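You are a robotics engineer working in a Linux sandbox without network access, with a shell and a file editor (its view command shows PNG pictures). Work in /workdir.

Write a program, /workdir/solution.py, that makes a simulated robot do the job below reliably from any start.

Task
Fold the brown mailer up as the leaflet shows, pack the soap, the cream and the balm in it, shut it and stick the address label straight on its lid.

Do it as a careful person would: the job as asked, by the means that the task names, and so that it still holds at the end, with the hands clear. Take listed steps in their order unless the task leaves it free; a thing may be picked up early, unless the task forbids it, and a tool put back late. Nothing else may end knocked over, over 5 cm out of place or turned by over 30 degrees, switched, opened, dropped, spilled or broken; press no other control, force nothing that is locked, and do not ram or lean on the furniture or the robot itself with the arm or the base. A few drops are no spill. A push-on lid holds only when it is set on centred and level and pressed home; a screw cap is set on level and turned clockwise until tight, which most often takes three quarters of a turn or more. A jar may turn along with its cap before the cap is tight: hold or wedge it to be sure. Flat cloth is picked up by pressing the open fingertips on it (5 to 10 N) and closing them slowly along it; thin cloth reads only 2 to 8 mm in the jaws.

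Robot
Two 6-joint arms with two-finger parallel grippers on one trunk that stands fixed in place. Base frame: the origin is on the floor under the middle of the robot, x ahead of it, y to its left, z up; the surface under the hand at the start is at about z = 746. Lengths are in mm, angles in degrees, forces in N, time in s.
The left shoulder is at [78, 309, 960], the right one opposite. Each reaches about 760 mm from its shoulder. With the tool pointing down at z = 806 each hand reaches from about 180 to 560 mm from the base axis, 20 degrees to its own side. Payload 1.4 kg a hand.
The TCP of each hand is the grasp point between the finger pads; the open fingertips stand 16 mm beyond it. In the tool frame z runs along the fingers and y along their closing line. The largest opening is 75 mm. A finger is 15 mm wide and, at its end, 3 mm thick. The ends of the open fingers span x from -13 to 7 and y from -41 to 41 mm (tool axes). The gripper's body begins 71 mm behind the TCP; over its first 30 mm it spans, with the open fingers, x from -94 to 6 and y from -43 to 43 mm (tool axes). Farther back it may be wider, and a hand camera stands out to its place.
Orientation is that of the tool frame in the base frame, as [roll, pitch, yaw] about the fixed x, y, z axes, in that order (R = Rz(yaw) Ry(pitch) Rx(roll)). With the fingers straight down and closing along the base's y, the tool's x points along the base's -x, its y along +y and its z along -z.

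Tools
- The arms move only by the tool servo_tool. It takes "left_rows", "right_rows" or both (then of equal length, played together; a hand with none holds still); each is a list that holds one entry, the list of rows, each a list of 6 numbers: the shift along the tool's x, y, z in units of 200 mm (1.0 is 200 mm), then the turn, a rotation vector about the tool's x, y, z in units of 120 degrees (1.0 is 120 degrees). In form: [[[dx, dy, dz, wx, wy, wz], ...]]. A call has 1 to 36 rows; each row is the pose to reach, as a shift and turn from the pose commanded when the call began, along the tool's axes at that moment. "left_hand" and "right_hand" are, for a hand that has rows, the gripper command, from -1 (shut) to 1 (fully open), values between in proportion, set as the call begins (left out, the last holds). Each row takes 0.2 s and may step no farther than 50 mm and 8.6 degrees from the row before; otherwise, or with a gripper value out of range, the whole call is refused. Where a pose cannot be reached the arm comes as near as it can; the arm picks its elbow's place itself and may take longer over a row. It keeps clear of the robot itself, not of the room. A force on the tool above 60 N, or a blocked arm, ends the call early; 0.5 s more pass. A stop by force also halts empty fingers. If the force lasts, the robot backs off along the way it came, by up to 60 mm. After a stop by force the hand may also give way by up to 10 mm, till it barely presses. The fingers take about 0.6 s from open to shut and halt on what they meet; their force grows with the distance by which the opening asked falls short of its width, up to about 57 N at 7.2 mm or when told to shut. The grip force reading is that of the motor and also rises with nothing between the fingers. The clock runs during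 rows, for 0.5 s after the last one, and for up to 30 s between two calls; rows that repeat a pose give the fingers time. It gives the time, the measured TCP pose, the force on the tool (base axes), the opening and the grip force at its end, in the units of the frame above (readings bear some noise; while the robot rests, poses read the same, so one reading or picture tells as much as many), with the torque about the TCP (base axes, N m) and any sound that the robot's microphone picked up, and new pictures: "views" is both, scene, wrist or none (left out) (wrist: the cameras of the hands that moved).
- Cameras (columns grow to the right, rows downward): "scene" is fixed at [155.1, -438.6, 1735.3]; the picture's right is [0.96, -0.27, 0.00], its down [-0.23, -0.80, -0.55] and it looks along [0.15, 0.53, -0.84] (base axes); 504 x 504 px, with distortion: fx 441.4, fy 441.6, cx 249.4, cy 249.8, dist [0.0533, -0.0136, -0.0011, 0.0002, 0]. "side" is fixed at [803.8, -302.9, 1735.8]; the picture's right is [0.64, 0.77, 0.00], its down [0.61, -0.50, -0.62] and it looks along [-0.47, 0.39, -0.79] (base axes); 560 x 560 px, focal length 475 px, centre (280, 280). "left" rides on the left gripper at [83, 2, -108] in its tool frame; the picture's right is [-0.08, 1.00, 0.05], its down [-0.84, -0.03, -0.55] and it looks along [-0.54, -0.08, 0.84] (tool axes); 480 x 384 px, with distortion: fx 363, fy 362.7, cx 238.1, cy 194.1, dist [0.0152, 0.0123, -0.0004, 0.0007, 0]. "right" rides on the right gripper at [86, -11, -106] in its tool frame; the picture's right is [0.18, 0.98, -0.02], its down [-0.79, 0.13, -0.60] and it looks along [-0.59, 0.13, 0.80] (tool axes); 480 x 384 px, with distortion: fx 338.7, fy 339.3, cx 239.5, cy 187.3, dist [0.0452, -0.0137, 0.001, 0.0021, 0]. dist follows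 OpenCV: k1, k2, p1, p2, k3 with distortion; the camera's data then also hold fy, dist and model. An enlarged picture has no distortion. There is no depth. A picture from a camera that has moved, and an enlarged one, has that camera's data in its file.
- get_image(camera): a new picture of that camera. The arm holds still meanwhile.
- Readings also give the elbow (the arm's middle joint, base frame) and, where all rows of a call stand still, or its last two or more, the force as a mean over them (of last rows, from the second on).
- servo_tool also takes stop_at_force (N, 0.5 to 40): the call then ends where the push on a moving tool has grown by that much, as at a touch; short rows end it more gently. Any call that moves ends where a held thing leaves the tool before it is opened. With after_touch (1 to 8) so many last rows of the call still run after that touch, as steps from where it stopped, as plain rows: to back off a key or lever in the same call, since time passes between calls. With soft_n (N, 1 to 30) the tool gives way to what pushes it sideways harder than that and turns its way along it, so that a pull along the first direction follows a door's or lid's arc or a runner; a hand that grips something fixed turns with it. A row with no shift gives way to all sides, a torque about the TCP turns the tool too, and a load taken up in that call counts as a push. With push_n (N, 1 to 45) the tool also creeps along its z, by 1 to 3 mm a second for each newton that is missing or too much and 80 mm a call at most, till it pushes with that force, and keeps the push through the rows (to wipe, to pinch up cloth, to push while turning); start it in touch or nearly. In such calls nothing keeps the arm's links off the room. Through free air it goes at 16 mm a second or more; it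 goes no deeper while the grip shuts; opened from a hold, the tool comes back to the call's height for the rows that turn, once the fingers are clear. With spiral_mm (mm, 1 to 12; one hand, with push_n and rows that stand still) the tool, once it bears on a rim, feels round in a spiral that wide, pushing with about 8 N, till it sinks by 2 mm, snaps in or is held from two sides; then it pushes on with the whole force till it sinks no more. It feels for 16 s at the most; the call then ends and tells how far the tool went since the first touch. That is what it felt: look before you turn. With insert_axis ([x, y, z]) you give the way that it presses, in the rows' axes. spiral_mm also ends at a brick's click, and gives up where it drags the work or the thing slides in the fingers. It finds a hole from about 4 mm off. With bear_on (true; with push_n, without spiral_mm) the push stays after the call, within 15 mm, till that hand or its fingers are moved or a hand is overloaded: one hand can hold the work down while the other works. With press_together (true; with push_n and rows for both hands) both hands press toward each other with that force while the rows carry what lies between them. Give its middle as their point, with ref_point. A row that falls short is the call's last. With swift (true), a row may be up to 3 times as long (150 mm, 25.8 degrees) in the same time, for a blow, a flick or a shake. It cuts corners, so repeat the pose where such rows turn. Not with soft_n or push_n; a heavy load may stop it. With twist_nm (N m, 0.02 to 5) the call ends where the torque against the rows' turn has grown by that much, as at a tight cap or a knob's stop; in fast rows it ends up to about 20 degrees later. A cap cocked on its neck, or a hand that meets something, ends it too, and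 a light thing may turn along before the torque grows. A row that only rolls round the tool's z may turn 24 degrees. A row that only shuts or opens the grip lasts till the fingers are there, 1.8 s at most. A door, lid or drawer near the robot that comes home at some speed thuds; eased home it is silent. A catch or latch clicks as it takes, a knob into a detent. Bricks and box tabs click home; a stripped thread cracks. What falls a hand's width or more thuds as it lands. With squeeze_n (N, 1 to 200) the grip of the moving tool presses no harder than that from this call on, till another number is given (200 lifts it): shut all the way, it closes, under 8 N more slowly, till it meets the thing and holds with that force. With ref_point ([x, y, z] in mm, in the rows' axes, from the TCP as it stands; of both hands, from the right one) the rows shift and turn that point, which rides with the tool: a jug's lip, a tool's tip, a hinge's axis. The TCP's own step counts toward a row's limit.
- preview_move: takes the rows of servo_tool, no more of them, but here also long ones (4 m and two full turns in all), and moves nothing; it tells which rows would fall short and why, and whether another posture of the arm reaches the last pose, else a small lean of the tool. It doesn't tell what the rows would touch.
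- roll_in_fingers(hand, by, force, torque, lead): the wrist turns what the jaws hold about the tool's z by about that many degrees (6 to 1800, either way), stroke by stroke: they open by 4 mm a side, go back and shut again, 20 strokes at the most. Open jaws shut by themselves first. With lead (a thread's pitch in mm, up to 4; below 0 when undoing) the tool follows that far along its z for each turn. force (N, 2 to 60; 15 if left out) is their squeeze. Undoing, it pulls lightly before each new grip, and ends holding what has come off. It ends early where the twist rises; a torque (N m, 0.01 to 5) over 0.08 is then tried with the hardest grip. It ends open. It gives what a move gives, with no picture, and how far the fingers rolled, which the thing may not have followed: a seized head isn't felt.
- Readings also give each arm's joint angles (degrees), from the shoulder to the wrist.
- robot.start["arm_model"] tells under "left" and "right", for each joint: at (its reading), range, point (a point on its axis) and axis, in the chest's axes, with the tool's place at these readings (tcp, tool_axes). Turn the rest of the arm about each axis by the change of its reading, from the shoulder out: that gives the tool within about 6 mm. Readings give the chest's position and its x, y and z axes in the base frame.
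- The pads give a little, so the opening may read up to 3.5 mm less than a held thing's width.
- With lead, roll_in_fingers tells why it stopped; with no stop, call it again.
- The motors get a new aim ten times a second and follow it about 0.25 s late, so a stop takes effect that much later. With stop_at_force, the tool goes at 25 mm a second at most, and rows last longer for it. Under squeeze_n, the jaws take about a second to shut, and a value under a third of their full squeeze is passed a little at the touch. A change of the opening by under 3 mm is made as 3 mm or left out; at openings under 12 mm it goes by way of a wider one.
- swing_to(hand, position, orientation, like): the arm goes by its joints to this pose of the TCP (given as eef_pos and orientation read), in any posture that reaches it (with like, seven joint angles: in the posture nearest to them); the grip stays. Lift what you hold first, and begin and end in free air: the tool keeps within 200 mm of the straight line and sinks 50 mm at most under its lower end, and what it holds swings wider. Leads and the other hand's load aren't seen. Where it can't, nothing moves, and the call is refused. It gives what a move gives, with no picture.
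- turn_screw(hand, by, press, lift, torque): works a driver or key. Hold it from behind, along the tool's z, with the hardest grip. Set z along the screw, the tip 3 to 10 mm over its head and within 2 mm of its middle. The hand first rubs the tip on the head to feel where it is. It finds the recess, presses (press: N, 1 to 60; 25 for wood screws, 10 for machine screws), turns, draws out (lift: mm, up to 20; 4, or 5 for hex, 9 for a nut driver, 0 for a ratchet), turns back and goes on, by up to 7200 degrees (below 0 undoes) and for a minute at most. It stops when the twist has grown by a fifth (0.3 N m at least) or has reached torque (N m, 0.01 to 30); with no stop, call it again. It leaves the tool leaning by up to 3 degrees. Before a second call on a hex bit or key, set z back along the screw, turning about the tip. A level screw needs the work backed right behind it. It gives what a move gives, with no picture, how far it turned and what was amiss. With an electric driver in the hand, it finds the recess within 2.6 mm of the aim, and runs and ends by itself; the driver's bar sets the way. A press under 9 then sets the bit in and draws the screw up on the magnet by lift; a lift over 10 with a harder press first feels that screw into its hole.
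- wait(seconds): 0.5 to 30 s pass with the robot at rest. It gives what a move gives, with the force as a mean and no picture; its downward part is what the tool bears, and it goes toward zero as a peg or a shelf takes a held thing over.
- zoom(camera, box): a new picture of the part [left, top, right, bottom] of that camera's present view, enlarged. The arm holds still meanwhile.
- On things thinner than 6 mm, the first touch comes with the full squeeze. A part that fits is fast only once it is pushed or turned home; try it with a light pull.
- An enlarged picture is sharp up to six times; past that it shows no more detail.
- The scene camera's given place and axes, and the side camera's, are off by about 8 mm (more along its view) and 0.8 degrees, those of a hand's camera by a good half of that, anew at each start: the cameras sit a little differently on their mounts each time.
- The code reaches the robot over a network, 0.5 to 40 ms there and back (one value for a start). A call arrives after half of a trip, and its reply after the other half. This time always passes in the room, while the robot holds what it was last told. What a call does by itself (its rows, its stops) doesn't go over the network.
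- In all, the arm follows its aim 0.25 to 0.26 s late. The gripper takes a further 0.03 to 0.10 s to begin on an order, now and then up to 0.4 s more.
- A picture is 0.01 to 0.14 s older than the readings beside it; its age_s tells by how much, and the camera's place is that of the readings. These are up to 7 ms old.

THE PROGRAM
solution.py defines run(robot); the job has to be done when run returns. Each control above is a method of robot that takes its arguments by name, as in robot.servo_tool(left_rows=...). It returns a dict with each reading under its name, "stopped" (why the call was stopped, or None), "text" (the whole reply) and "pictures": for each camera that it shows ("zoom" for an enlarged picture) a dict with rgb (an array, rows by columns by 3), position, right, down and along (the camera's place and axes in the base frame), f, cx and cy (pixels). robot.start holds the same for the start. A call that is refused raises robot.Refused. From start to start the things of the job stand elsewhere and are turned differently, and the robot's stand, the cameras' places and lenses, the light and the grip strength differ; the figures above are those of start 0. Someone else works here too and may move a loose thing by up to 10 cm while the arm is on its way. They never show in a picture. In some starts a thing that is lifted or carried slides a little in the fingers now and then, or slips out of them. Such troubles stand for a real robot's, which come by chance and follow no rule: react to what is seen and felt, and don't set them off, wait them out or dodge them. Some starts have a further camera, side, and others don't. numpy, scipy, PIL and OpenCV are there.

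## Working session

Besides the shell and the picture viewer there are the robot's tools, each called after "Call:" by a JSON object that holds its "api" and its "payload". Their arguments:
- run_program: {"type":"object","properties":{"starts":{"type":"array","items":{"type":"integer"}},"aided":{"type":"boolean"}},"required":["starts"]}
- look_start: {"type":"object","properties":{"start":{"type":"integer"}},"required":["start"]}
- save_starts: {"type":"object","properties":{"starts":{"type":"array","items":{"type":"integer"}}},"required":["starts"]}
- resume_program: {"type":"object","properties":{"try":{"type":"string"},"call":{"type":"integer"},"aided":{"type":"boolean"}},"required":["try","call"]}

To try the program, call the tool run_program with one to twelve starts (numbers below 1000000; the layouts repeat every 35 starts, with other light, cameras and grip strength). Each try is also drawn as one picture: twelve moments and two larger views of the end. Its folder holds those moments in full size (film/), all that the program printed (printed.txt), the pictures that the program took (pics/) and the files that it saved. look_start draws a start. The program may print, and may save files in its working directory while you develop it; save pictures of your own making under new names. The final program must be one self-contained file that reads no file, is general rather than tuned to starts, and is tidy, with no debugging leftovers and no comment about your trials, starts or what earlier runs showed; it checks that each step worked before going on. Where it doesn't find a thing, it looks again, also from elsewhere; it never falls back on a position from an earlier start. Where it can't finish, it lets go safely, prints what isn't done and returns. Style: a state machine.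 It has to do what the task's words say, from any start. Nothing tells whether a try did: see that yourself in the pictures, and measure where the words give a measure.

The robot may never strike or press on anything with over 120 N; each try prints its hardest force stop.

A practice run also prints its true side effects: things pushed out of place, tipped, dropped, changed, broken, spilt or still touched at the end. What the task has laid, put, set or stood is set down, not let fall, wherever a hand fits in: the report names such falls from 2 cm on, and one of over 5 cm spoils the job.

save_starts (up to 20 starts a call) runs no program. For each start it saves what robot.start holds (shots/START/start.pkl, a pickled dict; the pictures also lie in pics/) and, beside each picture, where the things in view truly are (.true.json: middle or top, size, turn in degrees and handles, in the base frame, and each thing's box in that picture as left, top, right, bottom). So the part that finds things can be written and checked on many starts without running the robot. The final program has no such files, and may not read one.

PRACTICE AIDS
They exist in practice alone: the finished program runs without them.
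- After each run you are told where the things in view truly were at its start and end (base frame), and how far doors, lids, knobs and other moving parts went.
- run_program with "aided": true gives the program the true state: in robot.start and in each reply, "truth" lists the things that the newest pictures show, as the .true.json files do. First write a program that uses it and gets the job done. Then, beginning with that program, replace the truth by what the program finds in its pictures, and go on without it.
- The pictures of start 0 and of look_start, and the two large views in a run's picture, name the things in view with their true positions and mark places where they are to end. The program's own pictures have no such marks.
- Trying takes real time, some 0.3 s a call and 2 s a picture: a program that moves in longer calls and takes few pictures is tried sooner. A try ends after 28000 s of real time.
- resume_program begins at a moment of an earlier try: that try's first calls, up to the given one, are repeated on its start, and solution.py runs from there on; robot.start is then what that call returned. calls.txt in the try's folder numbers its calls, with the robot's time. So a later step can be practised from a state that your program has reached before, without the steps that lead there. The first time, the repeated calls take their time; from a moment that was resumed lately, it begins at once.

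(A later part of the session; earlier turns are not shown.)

```bash
cd /workdir; cat src/e_survey.py src/f_moves.py src/z_dev.py; cat exp/e6.py
```

```text
from d_plan import *  # DEV


# ---------------------------------------------------------------- the bench

def other(hand):
    return HANDS[1 - HANDS.index(hand)]


class Bench:
    """What is known of the table, and the moves that any step may use."""

    def __init__(self, robot):
        self.rig = Rig(robot)
        self.arms = self.rig.arms
        self.place = None
        self.angles = {}
        self.obstacles = {"stand": (placed(30, 0, 0, 845 - self.rig.table), vec(150, 430, 40))}

    def room(self, hand, poses, opening=0.0, floor=0.0, card=True):
        """Per pose, the least room (mm) to the table, the things on it, the other arm and the joints' ends."""
        centres, radii, margin = body_spheres(self.arms[hand], poses, opening)
        mate = self.arms[other(hand)]
        theirs, their_radii, _ = body_spheres(mate, mate.pose, mate.opening)
        free = centres[..., 2] - floor
        for place, half in self.obstacles.values():
            free = np.minimum(free, box_distance(centres, place, half))
        if card and self.place is not None:
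            free = np.minimum(free, card_distance(centres, self.place, self.angles))
        return np.minimum(np.minimum((free - radii).min(-1), 6 * margin),
                          sphere_gap(centres, radii, theirs, their_radii) - 8)

    def route(self, hand, target, opening):
        """Row poses through free air to the target; it goes over or round what is in the way."""
        arm = self.arms[hand]
        start = arm.goal
        need = min(12.0, self.room(hand, [start, target], opening).min() - 1.5)
        home = apply(arm.stand, arm.chain.points[0]) * vec(1, 1.15, 0) + 240 * EX
        best = (-1e9, None)
        for height, draw in ((0, 0), (50, 0), (100, 0), (160, 0), (100, 0.5), (220, 0), (160, 1), (250, 0.5),
                             (290, 0), (250, 1)):
            stops = [start] + [shifted(p, EZ * max(0, height - apply(p, TIP)[2])) for p in (start, target)] + [target]
            if draw:
                stops[2:2] = [shifted(p, draw * (home - p[:3, 3]) * vec(1, 1, 0)) for p in stops[1:3]]
            stops = [start] + [self.within_reach(hand, p) for p in stops[1:-1]] + [target]
            path = [p for a, b in zip(stops, stops[1:]) if np.abs(gap(a, b)).max() > 0.05
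                    for p in self.rig.sweep(hand, a, b)] or [target]
            fine = [blend(a, b, s) for a, b in zip([start] + path, path) for s in (0.25, 0.5, 0.75, 1)]
            room = self.room(hand, fine, opening).min()
            if room >= need:
                return path
            if room > best[0]:
                best = (room, path)
        if best[0] < min(need, 0) - 3:
            raise Failure(f"there is no free way for the {hand} hand")
        return best[1]

    def within_reach(self, hand, pose):
        arm = self.arms[hand]
        for _ in range(6):
            q = arm.posture(pose)[0]
            if q[2] > 0:
                break
            pose = shifted(pose, 25 * unit((apply(arm.stand, arm.chain.points[0]) - pose[:3, 3]) * vec(1, 1, 0)))
        if arm.chain.margin(q) > 3:
            return pose
        return arm.true_pose(np.clip(q, arm.chain.low + 3, arm.chain.high - 3), 0.0)

    def go(self, hand, target, grip=None, then=(), speed=60):
        """Travel to the target, then on along straight lines through the poses in then."""
        opening = max(self.arms[hand].opening, grip or 0)
        for _ in range(3):
            path = self.route(hand, target, opening)
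            if then:
                path += [target] + through(target, then, speed)
            if self.rig.play({hand: path}, None if grip is None else {hand: grip}):
                return
        raise Failure(f"the {hand} hand was stopped on its way")

    def rest_pose(self, hand):
        return self.arms[hand].true_pose(vec(-35, -8, 112, 68, 90, 0), 0.0)

    def park(self, *hands):
        self.rig.play({h: self.route(h, self.rest_pose(h), self.arms[h].opening) for h in hands},
                      {h: 0 for h in hands})

    def find_blank(self):
        """Place the flat blank by the fixed cameras, and those cameras by the blank."""
        found = {}
        for camera in self.rig.fixed:
            view = self.rig.picture(camera)
            ahead = placed(400, 0, 0)
            place, _ = search_blank(view, inv(ahead) @ view.pose, (200, 300), np.arange(-180, 180, 3), 5)
            place = ahead @ place
            view = self.rig.close_up(camera, apply(place, cut_edges({})[0] * 1.08))
            place = place @ search_blank(view, inv(place) @ view.pose, (24, 24), np.arange(-4, 4.1), 2)[0]
            seen, _, good, share = fit_camera(view, inv(place) @ view.pose, {}, [25, 25, 15, 1, 1, 2],
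                                              [6, 4, 3, 2, 1.5, 1.2])
            note("blank", camera, good, share, place[:2, 3])  # TRACE
            if good > 130 and share > 0.35:
                found[camera] = (good, place, seen)
        if not found:
            return False
        self.place = max(found.values(), key=lambda f: f[0])[1]
        for camera, (_, _, seen) in found.items():
            self.rig.fixed[camera].pose = self.place @ seen
        self.trusted = list(found)
        return True

    def sight_blank(self, hand, view, wide):
        """Measure the hand camera's pose against the flat blank and keep it for the arm's calibration."""
        arm = self.arms[hand]
        pose = inv(self.place) @ view.pose
        if wide:
            pose = inv(search_blank(view, pose, (70, 70), np.arange(-10.5, 10.6, 1.5), 3)[0]) @ pose
        seen, info, good, share = fit_camera(view, pose, {}, [30, 30, 30, 5, 5, 5], [8, 6, 4, 3, 2, 1.5, 1.2])
        note("sight", hand, good, share, gap(inv(self.place) @ arm.pose, seen @ inv(arm.eye())))  # TRACE
        if good < 60 or share < 0.62:
            return not wide and self.sight_blank(hand, view, True)
        spread = 3 * np.linalg.inv(info + 1e-6 * np.eye(6)) + np.diag([0.3] * 3 + [0.05] * 3) ** 2
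        arm.sights.append((arm.q, arm.slack, self.place, seen, np.linalg.cholesky(np.linalg.inv(spread)).T))
        return True

    def calibrate(self, hand):
        """Look at the blank from many sides, to learn where this hand truly is."""
        arm, s = self.arms[hand], SIGN[hand]
        views = []
        for x, y, z, heading, tilt, spin in (
                (-20, 90, 190, 0, 0, 180), (0, 110, 140, 90, 20, 120), (30, 130, 100, 90, 10, 75),
                (60, 120, 80, 80, 40, 170), (-30, 150, 80, 90, 50, 215), (-20, 60, 90, 100, 40, 270),
                (-50, 0, 110, 180, 35, 260), (20, -40, 120, 0, 0, 225), (-60, -70, 100, 270, 15, 170),
                (-60, 40, 90, 190, 40, 90), (110, 60, 110, 180, 25, 100), (60, 40, 100, 20, 20, 165),
                (-80, 80, 75, 0, 15, 190)):
            tip = self.place[:3, 3] + vec(x, s * y, z)
            options = [tip_pose(tip, leaning(s * heading, tilt * k, s * (180 + (spin - 180) * k)))
                       for k in (1, 0.85, 0.7, 0.5, 0.3)] + [tip_pose(tip, leaning(s * 150, 25, s * 170))]
            usable = np.flatnonzero(self.room(hand, options) > 20)
            if not len(usable):
                continue
            self.go(hand, options[usable[0]])
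            views.append(self.rig.picture(hand))
            if len(views) in (3, 8):
                arm.trace_fingers(views)
            if self.sight_blank(hand, views[-1], len(arm.sights) < 5):
                misfit = arm.calibrate()
        if len(arm.sights) < 6 or np.median(misfit) > 4:
            raise Failure(f"the {hand} hand's camera does not make out the blank")
        note("calibrated", hand, misfit, arm.errors)  # TRACE
from e_survey import *  # DEV


# ---------------------------------------------------------------- planned moves

class Stop:
    """A place for the fingertips, on a face with this normal, while the mailer has these angles."""

    def __init__(self, point, normal, angles, skip=()):
        self.point, self.normal, self.angles, self.skip = point, normal, angles, skip

    def poses(self, turns, spot=TIP):
        reach = np.abs(self.normal @ turns) @ vec(6.1, 1.9, 0)
        return poses_at(self.point + reach[:, None] * self.normal, turns, spot)


class Mover(Bench):
    """Moves whose hand orientation is chosen by the room there is."""

    def strain(self, hand, poses, angles, opening=0.0, skip=(), mate=True):
        """Per pose: 0 with ample room, 1 where the arm just touches something or a joint is at its end."""
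        arm, poses = self.arms[hand], np.asarray(poses)
        q = arm.posture(poses)[0]
        cost = np.maximum((18 - arm.chain.margin(q)) / 14, (34 - q[:, 2]) / 22)
        near = np.flatnonzero(cost < 1)
        if not len(near):
            return cost
        centres, radii, _ = body_spheres(arm, poses[near], opening)
        want = np.full(len(radii), 20.0)
        spheres = hand_spheres(opening)
        want[:len(spheres)] = np.clip(0.2 * np.hypot(spheres[:, 0], spheres[:, 2] - TIP[2]), 0, 20)
        free = centres[..., 2].copy()
        low = free - radii < 250
        lying = [n for n, t in folded(angles).items() if t[2, 2] > 0.999 and t[2, 3] < 1]
        free[low] = np.minimum(free[low], card_distance(centres[low], self.place, angles, lying + list(skip)))
        for place, half in self.obstacles.values():
            free = np.minimum(free, box_distance(centres, place, half) - 4)
        lack = ((want - free + radii) / (want + 2.5)).max(-1)
        if mate:
            theirs = self.arms[other(hand)]
            there, their_radii, _ = body_spheres(theirs, theirs.goal, theirs.opening)
            big, bigger = radii > 3, their_radii > 3
            apart = sphere_gap(centres[:, big], radii[big], there[bigger], their_radii[bigger])
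            lack = np.maximum(lack, (40 - apart) / 26)
        cost[near] = np.maximum(cost[near], lack)
        return np.maximum(cost, 0)

    def plan(self, hand, stops, liking=None, opening=0.0, spot=TIP, turns=None, mate=True):
        """One tool pose per stop, with much room and little turning from one to the next."""
        turns = self.place[:3, :3] @ (LEANINGS if turns is None else turns)
        extra = np.zeros(len(turns)) if liking is None else liking(turns)
        trail, total = [], None
        for stop in stops:
            poses = stop.poses(turns, spot)
            strain = self.strain(hand, poses, stop.angles, opening, stop.skip, mate)
            good = np.flatnonzero(strain < 1)
            if not len(good):
                raise Failure(f"the {hand} hand has no room for its move")
            q = self.arms[hand].posture(poses[good])[0]
            cost, before = strain[good] ** 2 / (1.1 - strain[good]) + extra[good], None
            if trail:
                turn = turn_between(turns[good], trail[-1][0][:, :3, :3])
                step = turn / 150 + (turn / 50) ** 2 + 1e3 * (turn > 36)
                step += total + 1e3 * (np.abs(q[:, None, 5] - trail[-1][1][:, 5]) > 70)
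                before = step.argmin(1)
                cost = cost + step.min(1)
            total = cost
            trail.append((poses[good], q, before, strain[good]))
        if total.min() > 1e3:
            raise Failure(f"the {hand} hand has no room for its move")
        i, path, worst = total.argmin(), [], []
        for poses, _, before, strain in trail[::-1]:
            path.append(poses[i])
            worst.append(strain[i])  # TRACE
            i = None if before is None else before[i]
        note("plan", hand, [lean_of(inv(self.place) @ p) for p in path[::-1]], np.array(worst[::-1]))  # TRACE
        return path[::-1]

    def face(self, panel, point, angles=None):
        """Where a point of a panel lies, and the normal of the panel's inner face."""
        t = self.place @ folded(self.angles if angles is None else angles)[panel]
        return apply(t, point), t[:3, 2]

    def hold(self, hand, u, v, force, shapes=()):
        """Press the mailer on the table with shut fingers, clear of the shapes that it is to take."""
        stop = Stop(*self.face("bottom", (u, v, THICK)), self.angles)
        turns = self.place[:3, :3] @ LEANINGS[LEANINGS[:, 2, 2] < -0.7]
        poses = stop.poses(turns)
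        strain = np.max([self.strain(hand, poses, a, mate=False) for a in [self.angles, *shapes]], 0)
        centres, radii, _ = body_spheres(self.arms[hand], poses)
        across = (radii - SIGN[hand] * (apply(inv(self.place), centres)[..., 1] - v)).max(1)
        cost = 3 * strain ** 2 + across / 60 + 2 * (1 + turns[:, 2, 2])
        pose = poses[cost.argmin()]
        note("hold", hand, lean_of(inv(self.place) @ pose), strain[cost.argmin()])  # TRACE
        if strain[cost.argmin()] >= 1:
            raise Failure(f"the {hand} hand has no room to hold the mailer")
        self.go(hand, shifted(pose, 20 * EZ), 0, [pose], 40)
        self.rig.press(hand, -force * EZ)

    def lift_off(self, hand, height=25):
        self.rig.press(hand, np.zeros(3), 2)
        self.rig.line(hand, [shifted(self.arms[hand].goal, height * EZ)], 60)

# ---------------------------------------------------------------- development only
import pickle, base64, zlib, time, traceback
np.set_printoptions(precision=1, suppress=True, linewidth=250)
DEV = dict(calls=0, log=[], notes=[], truth=None, clock=0)
def note(*a):
    DEV['notes'].append('[%d %.0fs] ' % (DEV['calls'], DEV['clock']) + ' '.join('%.2f' % x if isinstance(x, float) else str(x) for x in a))
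def trace(rig, tool, args, reply):
    DEV['calls'] += 1
    DEV['clock'] = reply.get('clock', DEV['clock'])
    if 'truth' in reply: DEV['truth'] = reply['truth']
    odd = {k: v for k, v in reply.items() if v and not any(w in k for w in ('text', 'clock', 'stops so', 'stopped in', '_eef', '_orient', 'force', '_torque', '_grip', 'joint', 'elbow', 'chest', 'truth', 'pictures'))}
    if odd and tool not in ('zoom',): note('!!', odd)
    job = DEV.get('job')
    DEV['log'].append(dict(n=DEV['calls'], tool=tool, reply=reply, pose={h: a.pose for h, a in rig.arms.items()}, goal={h: a.goal for h, a in rig.arms.items()},
        aim={h: a.aim for h, a in rig.arms.items()}, eye={h: a.eye() for h, a in rig.arms.items()}, q={h: (a.q, a.slack, a.opening) for h, a in rig.arms.items()}, fixed={c: v.pose for c, v in rig.fixed.items()},
        place=getattr(job, 'place', None), angles=dict(getattr(job, 'angles', {})), wall=time.time()))
def tr(*names):
    out = []
    for t in DEV['truth'] or []:
        n = t['name'].replace('brown mailer ', '').replace(' wall', '').replace('left ', 'L').replace('right ', 'R')
        if 'now' in t and 'mailer' in t['name'] and (abs(t['now']) > 1 or n in names): out.append('%s=%.0f' % (n, t['now']))
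        if n == 'brown mailer': out.append('box%s yaw%.0f tilt%s' % ([int(v) for v in t['centre']], t['yaw'] + 90, t['tilt']))
    return 'TRUE ' + ' '.join(out)
def lean_of(p):
    z = -p[:3, 2]; heading = math.degrees(math.atan2(z[1], z[0])); tilt = math.degrees(math.acos(np.clip(z[2], -1, 1)))
    x = rot(rot(EZ, heading) @ EY, -tilt) @ p[:3, 0]
    return '%.0f/%.0f/%.0f' % (heading, tilt, math.degrees(math.atan2(x[1], x[0])))
def true_angles():
    return {t['name'][13:].replace(' wall', '').replace('lid wing', 'wing').replace('tuck flap', 'tuck').replace('lid tuck', 'tuck'): t['now'] for t in DEV['truth'] or [] if 'now' in t and 'mailer' in t['name']}
def true_place(job):
    for t in DEV['truth'] or []:
        if t['name'] == 'brown mailer': return placed(*t['centre'][:2], t['yaw'] + 90)
def st(job, tag, h, spot=TIP):
    a = job.arms[h]; m = inv(job.place)
    note(tag, h[0], 'at', apply(m @ a.pose, spot), 'err', apply(m @ a.pose, spot) - apply(m @ a.goal, spot), 'F', a.force, 'w', a.opening, tr())
def _freeze(o):
    if isinstance(o, View):
        return ('@View', {k: (v.shape if k == 'rgb' else v) for k, v in o.__dict__.items() if k not in ('layers', 'free')})
    if isinstance(o, dict): return {k: _freeze(v) for k, v in o.items()}
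    if isinstance(o, (list, tuple)): return type(o)(_freeze(v) for v in o)
    if globals().get(type(o).__name__) is type(o) and hasattr(o, '__dict__'):
        return ('@' + type(o).__name__, {k: _freeze(v) for k, v in o.__dict__.items() if k != 'robot'})
    return o
def _thaw(o):
    if isinstance(o, tuple) and len(o) == 2 and isinstance(o[0], str) and o[0][0] == '@':
        c = globals()[o[0][1:]]; x = c.__new__(c); x.__dict__.update({k: _thaw(v) for k, v in o[1].items()})
        if c is View: x.rgb = np.zeros(x.rgb, np.uint8)
        return x
    if isinstance(o, dict): return {k: _thaw(v) for k, v in o.items()}
    if isinstance(o, (list, tuple)): return type(o)(_thaw(v) for v in o)
    return o
def checkpoint(job, name):
    pickle.dump((DEV['calls'], _freeze(job.__dict__)), open('ck_%d.pkl' % DEV['calls'], 'wb'))
    note('== CHECKPOINT', name, tr())
def revive(cls, robot):
    if not CHECKPOINT:
        job = cls(robot)
    else:
        DEV['calls'], d = pickle.loads(zlib.decompress(base64.b64decode(CHECKPOINT)))
        job = cls.__new__(cls); job.__dict__.update(_thaw(d)); job.rig.robot = robot; job.arms = job.rig.arms
    DEV['job'] = job
    for a in job.arms.values(): a.__dict__.setdefault('push', np.zeros(3))
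    job.obstacles.setdefault('stand', (placed(30, 0, 0, 845 - job.rig.table), vec(150, 430, 40)))
    return job
def snap(job, size=190, cams=('scene', 'side'), at=(30, 0, 40)):
    for c in cams:
        if c in job.rig.fixed: job.rig.close_up(c, apply(job.place, np.array(at) + size * np.r_[np.eye(3)[:2], -np.eye(3)[:2]]))
def run(robot):
    t = time.time()
    try:
        main(robot)
    except Exception:
        note(traceback.format_exc()); print(traceback.format_exc()[-500:])
    note('wall %.0f cpu %.0f' % (time.time() - t, time.process_time()))
    open('notes.txt', 'w').write('\n'.join(DEV['notes']) + '\n')
    pickle.dump(DEV['log'], open('log.pkl', 'wb'))
def pry_path(E, way, corner, w):
    # E: x along the edge, y outward, z up; origin at the edge's foot
    spot=vec(6.2*corner,way*w/2,16)
    def P(y,z,tilt,twist,yaw=6):
        R=rot(EY,-way*corner*twist)@rot(EZ,way*corner*yaw)@leaning(90,tilt,180 if way>0 else 0)
        return E@frame(R,vec(0,y,z)-R@spot)
    return P,spot
def main(robot):
    job=revive(Mover,robot); rig=job.rig
    M=job.place
    job.hold('right',20,-40,18); st(job,'hold','right')
    checkpoint(job,'hold')
    h='left'; w=56
    for name,E,lift in (('flap',placed(0,INNER_END,0),12),('wing',placed(180,WING_END,0),12),('front',placed(-119.1,45,90),9)):
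        opts=[]
        for way in (1,-1):
            for corner in (1,-1):
                P,spot=pry_path(M@E,way,corner,w)
                s=job.strain(h,[P(4,1,8,0),P(0,lift,8,24),P(0,lift,35,24)],{},w); opts.append((s.max(),way,corner))
        note(name,opts)
        _,way,corner=min(opts); P,spot=pry_path(M@E,way,corner,w)
        o=spot*vec(-1,1,1)
        note('other corner',[apply(inv(M@E)@p,o) for p in (P(0,0,8,0),P(0,lift,8,24),P(0,lift,35,24))])
        n=(M@E)[:3,1]
        job.go(h,P(4,22,8,0),grip=w,then=[P(4,-.3,8,0)],speed=40); st(job,'down',h,spot)
        rig.line(h,[P(0,0,8,0)]*2,push=-5*n-EZ); st(job,'in',h,spot)
        rig.line(h,[P(0,2,8,0),P(-.5,lift,8,0)],15,push=-5.5*n+.7*EZ); st(job,'up',h,spot)
        rig.line(h,[P(-.5,lift,8,t) for t in range(3,25,3)],15,push=-5.5*n+.7*EZ); st(job,'twist',h,spot)
        Q=P(-.5,lift,8,24); c=apply(Q,spot)
        rig.line(h,[hinge(c,(M@E)[:3,0],-t)@Q for t in range(3,31,3)],15,push=-5*n+.7*EZ); st(job,'tilt',h,spot)
        rig.picture(h)
        Q=job.arms[h].goal
        rig.line(h,[shifted(Q,-4*n+10*EZ)],15,push=-2*n); st(job,'on',h,spot)
        rig.line(h,[shifted(Q,20*n+10*EZ),shifted(Q,20*n+40*EZ)],50); st(job,'off',h,spot)
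```

View /workdir/start0/pics/000_side.png

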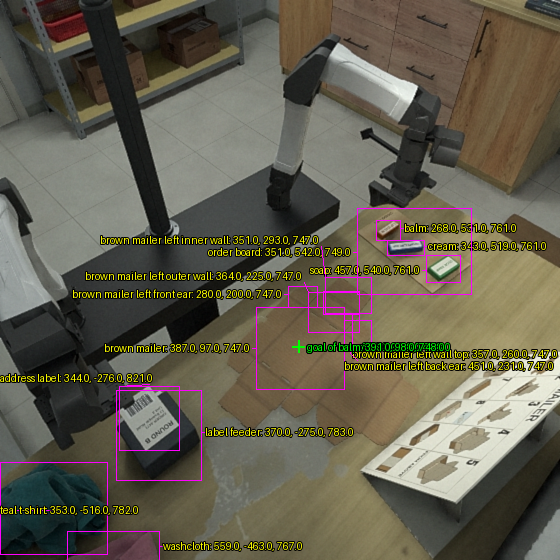

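```bash
cd /workdir; ls runs/003_start0/pics | head -30; cat tools/build.py tools/mock.py tools/show.py tools/dev.py; cat shots/31/pics/*scene*.true.json | head -80
```

```text
000_left.json
000_left.png
000_right.json
000_right.png
000_scene.json
000_scene.png
000_side.json
000_side.png
001_zoom.json
001_zoom.png
002_zoom.json
002_zoom.png
003_zoom.json
003_zoom.png
004_zoom.json
004_zoom.png
005_zoom.json
005_zoom.png
006_zoom.json
006_zoom.png
007_zoom.json
007_zoom.png
008_zoom.json
008_zoom.png
009_zoom.json
009_zoom.png
010_zoom.json
010_zoom.png
011_zoom.json
011_zoom.png
"""build.py exp/NAME.py [checkpoint.pkl] -> solution.py (development build)"""
import sys,glob,base64,zlib
parts=[open(f).read() for f in sorted(glob.glob('/workdir/src/[a-z]_*.py'))]
s='\n'.join(l for p in parts for l in p.split('\n') if not l.endswith('# DEV'))
ck=base64.b64encode(zlib.compress(open(sys.argv[2],'rb').read())).decode() if len(sys.argv)>2 else ''
s+='\nCHECKPOINT = %r\n'%ck+open(sys.argv[1]).read()
compile(s,'solution.py','exec')
open('/workdir/solution.py','w').write(s)
"""dry run of solution.py with an ideal fake robot (no physics); pictures are those of the start"""
import sys,pickle,os,numpy as np
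from scipy.spatial.transform import Rotation
g={'__name__':'sol'}; exec(compile(open('/workdir/solution.py').read(),'solution.py','exec'),g)
class R:
    Refused=RuntimeError
    def __init__(s,n):
        s.start=pickle.load(open(f'/workdir/shots/{n}/start.pkl','rb')); s.r={k:v for k,v in s.start.items() if k not in('pictures','arm_model')}; s.r['pictures']={}; s.first=True
    def servo_tool(s,**k):
        job=g['DEV']['job']; n=0
        for h,a in job.arms.items():
            if s.first: s.r[h+'_grip_width']=a.opening
            if h+'_rows' in k:
                rows=np.array(k[h+'_rows'][0]); n=len(rows); assert n<=36
                rows=np.r_[np.zeros((1,6)),rows]; m=3 if k.get('swift') else 1
                assert np.linalg.norm(np.diff(rows[:,:3],axis=0),axis=1).max()*200<=50*m,'step'
                Q=Rotation.from_rotvec(rows[:,3:]*120,degrees=True); assert np.degrees((Q[:-1].inv()*Q[1:]).magnitude().max())<=8.6*m,'turn'
            s.r[h+'_eef_pos']=list(a.aim[:3,3]); s.r[h+'_orientation']=list(Rotation.from_matrix(a.aim[:3,:3]).as_euler('xyz',degrees=True))
            s.r[h+'_joint angles']=list(np.insert(a.wanted,2,0))
            if h+'_hand' in k: s.r[h+'_grip_width']=37.5*(k[h+'_hand']+1)
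        s.first=False; s.r['clock']+=.2*n+.55
        return dict(s.r)
    def wait(s,seconds): return dict(s.r)
    def get_image(s,camera): return dict(stopped=None,pictures={camera:s.start['pictures'][camera]})
    def zoom(s,camera,box): return dict(stopped=None,pictures={'zoom':s.start['pictures'][camera]})
os.makedirs('/tmp/mock',exist_ok=True); os.chdir('/tmp/mock')
g['MOCK']=True
g['run'](R(int(sys.argv[1]) if len(sys.argv)>1 else 0)); print(open('notes.txt').read())
"""show.py [run] [-c cols] [-s scale] [-n from to] [-k cams]: contact sheet of a run's pictures"""
import sys,glob,pickle,cv2,numpy as np,argparse
sys.path.insert(0,'/workdir/tools')
from sheet import sheet
p=argparse.ArgumentParser(); p.add_argument('run',nargs='?'); p.add_argument('-c',type=int,default=3); p.add_argument('-s',type=int,default=420); p.add_argument('-n',type=int,nargs=2,default=(0,99999)); p.add_argument('-i',type=int,nargs='*'); p.add_argument('-k',default='')
a=p.parse_args()
run=sorted(glob.glob('/workdir/runs/'+(a.run or '')+'*'))[-1]
ims=[]
for e in pickle.load(open(run+'/log.pkl','rb')):
    for c,pic in e['reply'].get('pictures',{}).items():
        if a.n[0]<=e['n']<=a.n[1] and (not a.k or c in a.k) and (not a.i or e['n'] in a.i):
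            im=pic['rgb']; k=a.s/im.shape[1]; im=cv2.resize((255*np.clip(im/np.percentile(im,99.5),0,1)**.75).astype(np.uint8),None,fx=k,fy=k,interpolation=cv2.INTER_AREA if k<1 else cv2.INTER_CUBIC)
            cv2.putText(im,'%d %s'%(e['n'],c),(4,16),0,.5,(0,255,255),1); ims.append(im)
print(run,len(ims)); sheet(ims,min(a.c,len(ims)),'/workdir/view/a.png')
import sys; sys.path[:0]=['/workdir/src','/workdir/tools']
import pickle,glob,json,time
from sheet import sheet
from PIL import Image
from b_card import *
np.set_printoptions(precision=2,suppress=True,linewidth=200)
def readpose(r,h): return frame(Rotation.from_euler('xyz',r[h+'_orientation'],degrees=True).as_matrix(),r[h+'_eef_pos'])
def truth_frame(r):
    m=[t for t in r['truth'] if t['name']=='brown mailer'][0]
    return placed(m['centre'][0],m['centre'][1],m['yaw']+90,m['centre'][2]-1.5)
def overlay(view,pose,angles,s=2,spread=1.5,only=None):
    im=cv2.resize(view.rgb,None,fx=s,fy=s,interpolation=cv2.INTER_CUBIC)
    index,lift,across,found,w=match_edges(view,pose,angles,spread,only)
    P,_,F=cut_edges(angles); px=view.project(P[index]+lift[:,None]*F[index],pose)
    for p,f,ww,a in zip(px,found,w,across):
        ok=ww>.1 and abs((p-f)@a)<1.2
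        cv2.circle(im,tuple(int(round(v*16)) for v in (p+.5)*s-.5),20,(0,255,0) if ok else (255,0,0),-1,cv2.LINE_AA,4)
    return im
{"time_s": 0.0, "things": [{"name": "brown mailer", "centre": [376.0, -38.0, 746.0], "size": [196.0, 113.0, 3.0], "yaw": -91.0, "tilt": 0, "foot_top_z": [744.0, 747.0], "box": [249, 241, 308, 306]}, {"name": "soap", "centre": [579.0, 367.0, 759.0], "size": [78.0, 45.0, 18.0], "yaw": -118.0, "tilt": 0, "foot_top_z": [750.0, 768.0], "box": [109, 395, 165, 452]}, {"name": "brown mailer inside", "top": [380.0, -38.0, 747.0], "size": [152.0, 86.0], "yaw": -91.0}, {"name": "cream", "centre": [484.0, 358.0, 760.0], "size": [104.0, 32.0, 19.0], "yaw": 49.0, "tilt": 0, "foot_top_z": [750.0, 769.0], "box": [165, 396, 230, 454]}, {"name": "balm", "centre": [420.0, 368.0, 759.0], "size": [75.0, 23.0, 19.0], "yaw": -140.0, "tilt": 0, "foot_top_z": [750.0, 769.0], "box": [213, 414, 262, 455]}, {"name": "address label", "centre": [374.0, -398.0, 819.0], "size": [76.0, 114.0, 0.0], "yaw": -81.0, "tilt": 0, "foot_top_z": [819.0, 820.0], "box": [268, 151, 315, 167]}, {"name": "label feeder", "centre": [399.0, -394.0, 782.0], "size": [120.0, 118.0, 75.0], "yaw": -81.0, "tilt": 0, "foot_top_z": [744.0, 819.0], "box": [256, 149, 306, 196]}, {"name": "teal t-shirt", "centre": [297.0, -599.0, 781.0], "corners": [[406.0, -553.0, 750.0], [215.0, -549.0, 748.0], [188.0, -663.0, 749.0], [313.0, -679.0, 752.0]], "top_z": 868.0, "own_corners": [[291.0, -678.0, 746.0], [285.0, -605.0, 746.0], [393.0, -556.0, 745.0], [210.0, -647.0, 745.0]], "lies_open": 0.19, "neck": [315.0, -516.0, 749.0], "box": [285, 106, 354, 163]}, {"name": "brown mailer right inner wall", "centre": [374.0, -237.0, 746.0], "handles": [[374.0, -261.0, 746.0]], "moves": "turns", "axis": [-1.0, 0.01,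 0.0], "pivot": [374.0, -206.0, 746.0], "now": 0.0, "shut_open": [90.0, 0.0], "box": [263, 208, 307, 226]}, {"name": "brown mailer right wall top", "centre": [374.0, -203.0, 746.0], "moves": "turns", "axis": [-1.0, 0.01, 0.0], "pivot": [374.0, -199.0, 746.0], "now": 0.0, "shut_open": [90.0, 0.0], "box": [263, 223, 307, 228]}, {"name": "washcloth", "centre": [508.0, -575.0, 766.0], "corners": [[585.0, -532.0, 761.0], [467.0, -490.0, 756.0], [410.0, -638.0, 747.0], [520.0, -643.0, 760.0]], "top_z": 806.0, "own_corners": [[493.0, -622.0, 747.0], [571.0, -539.0, 747.0], [474.0, -552.0, 784.0], [410.0, -638.0, 747.0]], "lies_open": 0.28, "box": [217, 129, 283, 161]}, {"name": "brown mailer right front ear", "centre": [288.0, -157.0, 746.0], "handles": [[292.0, -177.0, 746.0]], "moves": "turns", "axis": [-1.0, 0.01, 0.0], "pivot": [286.0, -132.0, 746.0], "now": -0.0, "shut_open": [90.0, 0.0], "box": [309, 232, 334, 248]}, {"name": "brown mailer right outer wall", "centre": [375.0, -168.0, 746.0], "moves": "turns", "axis": [-1.0, 0.01, 0.0], "pivot": [375.0, -136.0, 746.0], "now": -0.0, "shut_open": [90.0, 0.0], "box": [259, 224, 309, 245]}, {"name": "order board", "centre": [484.0, 379.0, 747.0], "size": [156.0, 286.0, 6.0], "yaw": -88.0, "tilt": 0, "foot_top_z": [744.0, 750.0], "box": [91, 391, 288, 499]}, {"name": "brown mailer right back ear", "centre": [462.0, -159.0, 746.0], "handles": [[457.0, -179.0, 746.0]], "moves": "turns", "axis": [-1.0, 0.01, 0.0], "pivot": [464.0, -134.0, 746.0], "now": 0.0, "shut_open": [90.0, 0.0], "box": [233, 226, 259, 241]}, {"name": "left drawer of the table", "centre": [431.0, 290.0, 649.0], "handles": [[241.0, 303.0, 659.0]], "moves": "slides", "axis": [-1.0, 0.07, 0.0], "now": 0.0, "shut_open": [0.0, 310.0]}]}
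```

```bash
cd /workdir; cat tools/sheet.py; python3 - <<'E'
import sys; sys.path.insert(0,'tools')
from sheet import sheet
import cv2,glob
ims=[cv2.resize(cv2.imread(f)[...,::-1],(330,330)) for f in sorted(glob.glob('runs/003_start0/pics/*zoom.png'))[:12]]
print(len(ims)); sheet(ims,4,'view/a.png')
E
```

```text
import pickle,json,numpy as np,cv2,sys
from PIL import Image
def sheet(ims,cols,path,scale=1):
    h=max(i.shape[0] for i in ims); w=max(i.shape[1] for i in ims)
    rows=(len(ims)+cols-1)//cols
    S=np.zeros((rows*h,cols*w,3),np.uint8)
    for k,i in enumerate(ims):
        S[(k//cols)*h:(k//cols)*h+i.shape[0],(k%cols)*w:(k%cols)*w+i.shape[1]]=i
    if scale!=1: S=cv2.resize(S,None,fx=scale,fy=scale,interpolation=cv2.INTER_AREA if scale<1 else cv2.INTER_CUBIC)
    Image.fromarray(S).save(path)
12
```

View /workdir/view/a.png

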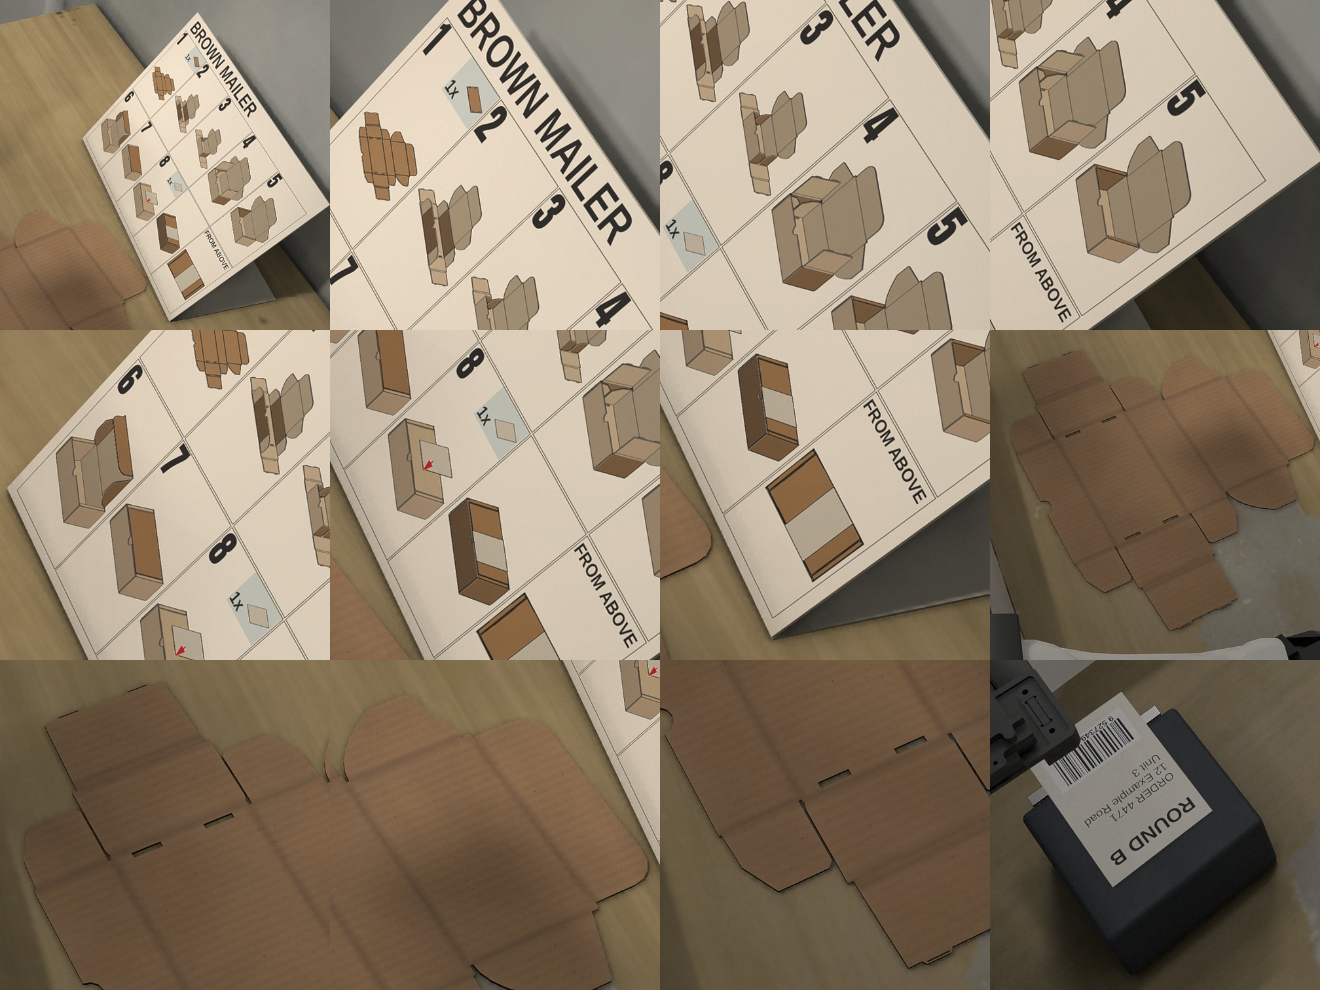

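```bash
cd /workdir; cat > exp/e6.py <<'E'
def pry_path(E, way, corner, w):
    spot=vec(6.2*corner,way*w/2,16)
    def P(y,z,tilt,twist,yaw=5):
        R=rot(EX,-tilt)@rot(EZ,way*corner*yaw)@rot(EY,way*corner*twist)@leaning(0,0,180 if way>0 else 0)
        return E@frame(R,vec(0,y,z)-R@spot)
    return P,spot
def main(robot):
    job=revive(Mover,robot); rig=job.rig
    M=job.place
    job.hold('right',20,-40,22); st(job,'hold','right')
    checkpoint(job,'hold')
    h='left'; w=56
    for name,E,lift in (('flap',placed(0,INNER_END,0),12),('wing',placed(137,117.4,49),11),('front',placed(-119.1,45,90),9)):
        opts=[]
        for way in (1,-1):
            for corner in (1,-1):
                P,spot=pry_path(M@E,way,corner,w)
                s=job.strain(h,[P(4,1,8,-3),P(0,lift,8,24),P(0,lift,35,24)],{},w); opts.append((round(s.max(),2)+.01*s.sum(),way,corner))
        note(name,np.array(opts).tolist())
        _,way,corner=min(opts); P,spot=pry_path(M@E,way,corner,w)
        n=(M@E)[:3,1]
        job.go(h,P(4,22,8,-3),grip=w,then=[P(4,-.3,8,-3)],speed=40); st(job,'down',h,spot)
        rig.line(h,[P(0,0,8,-3)]*2,push=-4.5*n-EZ); st(job,'in',h,spot)
        rig.line(h,[P(0,2,8,-3),P(-.5,lift,8,-3)],15,push=-5*n+.7*EZ); st(job,'up',h,spot)
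        rig.line(h,[P(-.5,lift,8,t,5-t/6) for t in range(0,25,4)],15,push=-5*n+.7*EZ); st(job,'twist',h,spot)
        rig.line(h,[P(-.5,lift,t,24,0) for t in range(12,41,4)],15,push=-4.5*n+.7*EZ); st(job,'tilt',h,spot)
        rig.picture(h)
        Q=job.arms[h].goal
        rig.line(h,[shifted(Q,-5*n+5*EZ)],15,push=-2*n); st(job,'on',h,spot)
        rig.line(h,[shifted(Q,6*n+10*EZ),shifted(Q,20*n+40*EZ)],50); st(job,'off',h,spot)
E
python3 tools/build.py exp/e6.py runs/006_start31/ck_59.pkl && python3 tools/mock.py 31 | cut -c1-200
```

```text
[59 0s] hold right -90/22/162 0.00
[61 5s] hold r at [-23.2 -82.9 -54. ] err [-43.2 -42.9 -58.4] F [0.  0.3 0.8] w 0.00 TRUE 
[61 5s] == CHECKPOINT hold TRUE 
[61 5s] flap [[0.4688199975068501, 1.0, 1.0], [0.04038582989428809, 1.0, -1.0], [5.034735627906362, -1.0, 1.0], [5.0571260755841685, -1.0, -1.0]]
[62 8s] down l at [ -2.4 232.7  -3.1] err [-2.4 -0.8 -2.8] F [-0.1  0.6  0.1] w 56.00 TRUE 
[63 9s] in l at [  2.7 209.5  -1.3] err [  2.7 -20.   -1.3] F [-0.1  0.6  0.1] w 56.00 TRUE 
[64 10s] up l at [  5.5 205.2  18.9] err [  5.5 -23.8   6.9] F [-0.1  0.6  0.1] w 56.00 TRUE 
[65 12s] twist l at [  9.1 204.7  21.6] err [  9.1 -24.3   9.6] F [-0.1  0.6  0.1] w 56.00 TRUE 
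[66 14s] tilt l at [ -4.  215.1  16.6] err [ -4.  -13.9   4.6] F [-0.1  0.6  0.1] w 56.00 TRUE 
[68 16s] on l at [ -2.  217.8  20.2] err [-2.  -6.2  3.2] F [-0.1  0.6  0.1] w 56.00 TRUE 
[69 17s] off l at [  2.  249.4  54.9] err [2.  0.4 2.9] F [-0.1  0.6  0.1] w 56.00 TRUE 
[69 17s] wing [[7.963282297334715, 1.0, 1.0], [0.5054189062998133, 1.0, -1.0], [1.3543112098452832, -1.0, 1.0], [0.78510003341419, -1.0, -1.0]]
[70 20s] down l at [132.1 120.   -4.6] err [-1.9 -0.  -4.3] F [-0.1  0.6  0.1] w 56.00 TRUE 
[71 21s] in l at [155.5 102.3   3.4] err [ 18.5 -15.1   3.4] F [-0.1  0.6  0.1] w 56.00 TRUE 
[72 23s] up l at [163.1  96.7  29.9] err [ 25.8 -20.4  18.9] F [-0.1  0.6  0.1] w 56.00 TRUE 
[73 25s] twist l at [165.1  91.6  32.9] err [ 27.8 -25.4  21.9] F [-0.1  0.6  0.1] w 56.00 TRUE 
[74 27s] tilt l at [159.6  97.7  42.2] err [ 22.3 -19.3  31.2] F [-0.1  0.6  0.1] w 56.00 TRUE 
[76 28s] on l at [151.3 105.1  30.3] err [10.2 -8.7 14.3] F [-0.1  0.6  0.1] w 56.00 TRUE 
[77 30s] off l at [121.9 131.1  52.7] err [-0.4  0.9  1.7] F [-0.1  0.6  0.1] w 56.00 TRUE 
[77 30s] front [[3.1371693851233227, 1.0, 1.0], [4.699943146573333, 1.0, -1.0], [2.613052976559641, -1.0, 1.0], [1.9568330483852858, -1.0, -1.0]]
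[78 35s] down l at [-125.5   45.9   -3.3] err [-2.4  0.9 -3. ] F [-0.1  0.6  0.1] w 56.00 TRUE 
[79 36s] in l at [-98.5  41.3   0.5] err [20.6 -3.7  0.5] F [-0.1  0.6  0.1] w 56.00 TRUE 
[80 38s] up l at [-92.4  37.6  18.5] err [26.2 -7.4  9.5] F [-0.1  0.6  0.1] w 56.00 TRUE 
[81 40s] twist l at [-87.6  34.8  23.2] err [ 31.  -10.2  14.2] F [-0.1  0.6  0.1] w 56.00 TRUE 
[82 42s] tilt l at [-103.2   43.7   18.4] err [15.4 -1.3  9.4] F [-0.1  0.6  0.1] w 56.00 TRUE 
[84 43s] on l at [-105.7   42.4   20.8] err [ 7.9 -2.6  6.8] F [-0.1  0.6  0.1] w 56.00 TRUE 
[85 45s] off l at [-138.4   43.2   51.7] err [ 0.2 -1.8  2.7] F [-0.1  0.6  0.1] w 56.00 TRUE 
[85 45s] wall 1 cpu 1
```

```bash
cd /workdir; cat > tools/ctx.py <<'E'
"""ctx(ck) -> namespace of the dev build and a revived job (no robot)"""
import sys,glob,pickle,zlib,base64
def ctx(ck,cls='Mover',extra=''):
    s='\n'.join(l for f in sorted(glob.glob('/workdir/src/[a-z]_*.py')) for l in open(f).read().split('\n') if not l.endswith('# DEV'))
    g={'__name__':'sol'}; exec(compile(s+'\n'+extra,'all.py','exec'),g); open('/tmp/all.py','w').write(s)
    g['CHECKPOINT']=base64.b64encode(zlib.compress(open('/workdir/runs/'+ck,'rb').read()))
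    return g,g['revive'](g[cls],None)
E
cat > /tmp/t.py <<'E'
import sys; sys.path.insert(0,'/workdir/tools')
from ctx import ctx
g,job=ctx('006_start31/ck_59.pkl',extra=open('/workdir/exp/e6.py').read()); globals().update(g)
print(job.place[:3,3],job.obstacles, job.rig.table)
for way in (1,-1):
  for corner in (1,-1):
    P,spot=pry_path(job.place@placed(-119.1,45,90),way,corner,56)
    for p in [P(4,1,8,-3),P(0,9,8,24),P(0,9,25,24),P(0,9,35,24)]:
        c,r,m=body_spheres(job.arms['left'],[p],56); d=box_distance(c[0],*job.obstacles['stand'])-r; i=d.argmin()
        print(way,corner,job.arms['left'].posture(p)[0],'stand %.0f'%d[i],i-len(r),c[0,i],r[i])
E
python3 /tmp/t.py
```

```text
[371. -33.   0.] {'stand': (array([[ 1. ,  0. ,  0. , 30. ],
       [ 0. ,  1. ,  0. ,  0. ],
       [ 0. ,  0. ,  1. , 94.9],
       [ 0. ,  0. ,  0. ,  1. ]]), array([150., 430.,  40.]))} 750.1
1 1 [ 52.1  28.6 122.1  28.1  97.7 142.9] stand 20 -22 [214.4  96.9  91.9] 14.0
1 1 [ 41.   25.5 143.7 -11.   78.1 132.9] stand 29 -22 [222.4 130.3  50.4] 14.0
1 1 [ 47.8  25.4 154.6 -34.2  91.6 133.3] stand -9 -2 [206.  134.  148.8] 38.0
1 1 [ 52.3  29.6 159.4 -49.9 100.4 132.2] stand -34 -2 [182.4 134.  138.7] 38.0
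1 -1 [ 50.8  28.9 122.9  22.2  93.8 131.2] stand 29 -34 [222.8  15.6  88.3] 14.0
1 -1 [ 59.3  43.8  93.2  60.1 110.3 144.3] stand 30 -34 [224.4 -25.3  87.3] 14.0
1 -1 [ 66.5  39.6 102.9  51.8 123.  156.3] stand 1 -22 [194.7  48.4 108.4] 14.0
1 -1 [ 70.9  39.7 106.3  49.2 130.9 164.4] stand -19 -1 [188.6 -86.1 156.7] 42.0
-1 1 [ 60.   38.9 103.2  32.4  94.8 -39.6] stand 20 -25 [214.4 -72.9  91.9] 14.0
-1 1 [ 64.9  63.   64.8  71.  108.6 -30.1] stand 29 -25 [ 222.4 -106.3   50.4] 14.0
-1 1 [ 69.8  59.   74.5  62.8 122.1 -19.9] stand -9 -2 [ 206.  -110.   148.7] 38.0
-1 1 [ 72.7  58.7  77.6  60.4 130.4 -13.2] stand -34 -2 [ 182.4 -110.   138.6] 38.0
-1 -1 [ 59.1  41.4  99.4  38.8  97.9 -30. ] stand 29 -37 [222.8   8.4  88.3] 14.0
-1 -1 [ 51.6  25.1 128.6   2.7  82.3 -37.2] stand 30 -37 [224.4  49.3  87.3] 14.0
-1 -1 [ 59.7  21.8 139.8 -15.1  98.4 -36.9] stand 1 -25 [194.7 -24.4 108.4] 14.0
-1 -1 [ 64.9  23.1 144.9 -26.5 108.6 -37.9] stand -16 -25 [178.3 -24.4  96.9] 14.0
```

```bash
cd /workdir; python3 - <<'E'
s=open('exp/e6.py').read()
s=s.replace("        opts=[]\n","        opts=[]; T=20 if name=='front' else 36\n").replace("P(0,lift,35,24)","P(0,lift,T,24)").replace("range(12,41,4)","range(12,T+1,4)")
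s=s.replace("""        rig.line(h,[shifted(Q,-5*n+5*EZ)],15,push=-2*n); st(job,'on',h,spot)
""","""        rig.line(h,[shifted(Q,-3*n+12*EZ)],15,push=-4*n+1.5*EZ); st(job,'on',h,spot)
        rig.picture(h)
""").replace("shifted(Q,6*n+10*EZ)","shifted(Q,6*n+14*EZ)").replace("20*n+40*EZ","10*n+40*EZ")
open('exp/e6.py','w').write(s)
E
python3 tools/build.py exp/e6.py runs/006_start31/ck_59.pkl && python3 tools/mock.py 31 | cut -c1-200 | grep -v " at "
```

```text
[59 0s] hold right -90/22/162 0.00
[61 5s] == CHECKPOINT hold TRUE 
[61 5s] flap [[0.49905950425035545, 1.0, 1.0], [0.04038582989428809, 1.0, -1.0], [5.034692075646574, -1.0, 1.0], [4.986384075202817, -1.0, -1.0]]
[70 17s] wing [[7.963540576508574, 1.0, 1.0], [0.5054189062998133, 1.0, -1.0], [1.3545694890191429, -1.0, 1.0], [0.7850520467543053, -1.0, -1.0]]
[79 29s] front [[3.138036228025218, 1.0, 1.0], [3.851541258414024, 1.0, -1.0], [1.476340521913081, -1.0, 1.0], [1.9456016858802518, -1.0, -1.0]]
[88 43s] wall 0 cpu 1
```

Call:
{"api": "resume_program", "payload": {"try": "006_start31", "call": 59, "aided": true}}

```text
start 31: the program ran to its end; ended at 119 s after 29 calls; force stops 0; side effects: order is still touched; picture: runs/024_start31/film.png
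truly, at the start (base frame, mm): brown mailer middle [376.0, -38.0, 746.0], turned -91.0 degrees; soap middle [579.0, 367.0, 759.0], turned -118.0 degrees; brown mailer inside top [380.0, -38.0, 747.0], turned -91.0 degrees; cream middle [484.0, 358.0, 760.0], turned 49.0 degrees; balm middle [420.0, 368.0, 759.0], turned -140.0 degrees; address label middle [374.0, -398.0, 819.0], turned -81.0 degrees; label feeder middle [399.0, -394.0, 782.0], turned -81.0 degrees; teal t-shirt middle [297.0, -599.0, 781.0], its own corners (two of the hem, then the upper outer ends) [[291.0, -678.0, 746.0], [285.0, -605.0, 746.0], [393.0, -556.0, 745.0], [210.0, -647.0, 745.0]], the middle of its top edge [315.0, -516.0, 749.0], 19% lying open; brown mailer right inner wall middle [374.0, -237.0, 746.0], turned to 0.0 degrees (shut 90.0, open 0.0); brown mailer right wall top middle [374.0, -203.0, 746.0], turned to 0.0 degrees (shut 90.0, open 0.0); washcloth middle [508.0, -575.0, 766.0], its own corners [[493.0, -622.0, 747.0], [571.0, -539.0, 747.0], [474.0, -552.0, 784.0], [410.0, -638.0, 747.0]], 28% lying open; brown mailer right front ear middle [288.0, -157.0, 746.0], turned to -0.0 degrees (shut 90.0, open 0.0); brown mailer right outer wall middle [375.0, -168.0, 746.0], turned to -0.0 degrees (shut 90.0, open 0.0); order board middle [484.0, 379.0, 747.0], turned -88.0 degrees; brown mailer right back ear middle [462.0, -159.0, 746.0], turned to 0.0 degrees (shut 90.0, open 0.0); left drawer of the table middle [431.0, 290.0, 649.0], slid to 0.0 (shut 0.0, open 310.0)
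truly, at the end (base frame, mm): brown mailer middle [379.0, -39.0, 746.0], turned -92.0 degrees; soap middle [579.0, 367.0, 759.0], turned -118.0 degrees; brown mailer inside top [383.0, -39.0, 747.0], turned -92.0 degrees; cream middle [484.0, 358.0, 760.0], turned 49.0 degrees; balm middle [420.0, 368.0, 759.0], turned -140.0 degrees; address label middle [374.0, -398.0, 819.0], turned -81.0 degrees; brown mailer front wall middle [291.0, -35.0, 746.0], turned to 1.0 degrees (shut 90.0, open 0.0); brown mailer back wall middle [467.0, -42.0, 746.0], turned to 0.0 degrees (shut 90.0, open 0.0); brown mailer right outer wall middle [374.0, -169.0, 746.0], turned to 0.0 degrees (shut 90.0, open 0.0); brown mailer right back ear middle [461.0, -162.0, 746.0], turned to 0.0 degrees (shut 90.0, open 0.0); brown mailer left front ear middle [297.0, 85.0, 746.0], turned to 0.0 degrees (shut 90.0, open 0.0); brown mailer right wall top middle [372.0, -203.0, 746.0], turned to -0.0 degrees (shut 90.0, open 0.0); brown mailer right front ear middle [287.0, -155.0, 746.0], turned to 0.0 degrees (shut 90.0, open 0.0); brown mailer right inner wall middle [371.0, -238.0, 746.0], turned to -0.0 degrees (shut 90.0, open 0.0); brown mailer left outer wall middle [384.0, 91.0, 746.0], turned to 0.0 degrees (shut 90.0, open 0.0); brown mailer lid middle [553.0, -46.0, 746.0], turned to -0.0 degrees (shut 90.0, open 0.0)
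truly, parts that move: brown mailer right inner wall turns from 90 (shut) to 0 (open) degrees: 0 at the start, 0 to 0 on the way, -0 at the end; brown mailer right wall top turns from 90 (shut) to 0 (open) degrees: 0 at the start, 0 to 0 on the way, -0 at the end; brown mailer right front ear turns from 90 (shut) to 0 (open) degrees: -0 at the start, -0 to -0 on the way, 0 at the end; brown mailer right outer wall turns from 90 (shut) to 0 (open) degrees: -0 at the start, -0 to -0 on the way, 0 at the end; brown mailer right back ear turns from 90 (shut) to 0 (open) degrees: 0 at the start, 0 to 0 on the way, 0 at the end; left drawer of the table slides from 0 (shut) to 310 (open) mm: 0 at the start, 0 to 0 on the way, 0 at the end; right drawer of the table slides from 0 (shut) to 310 (open) mm: 0 at the start, 0 to 0 on the way, 0 at the end; brown mailer left inner wall turns from 90 (shut) to 0 (open) degrees: 0 at the start, 0 to 5.4 on the way, 0.6 at the end
```

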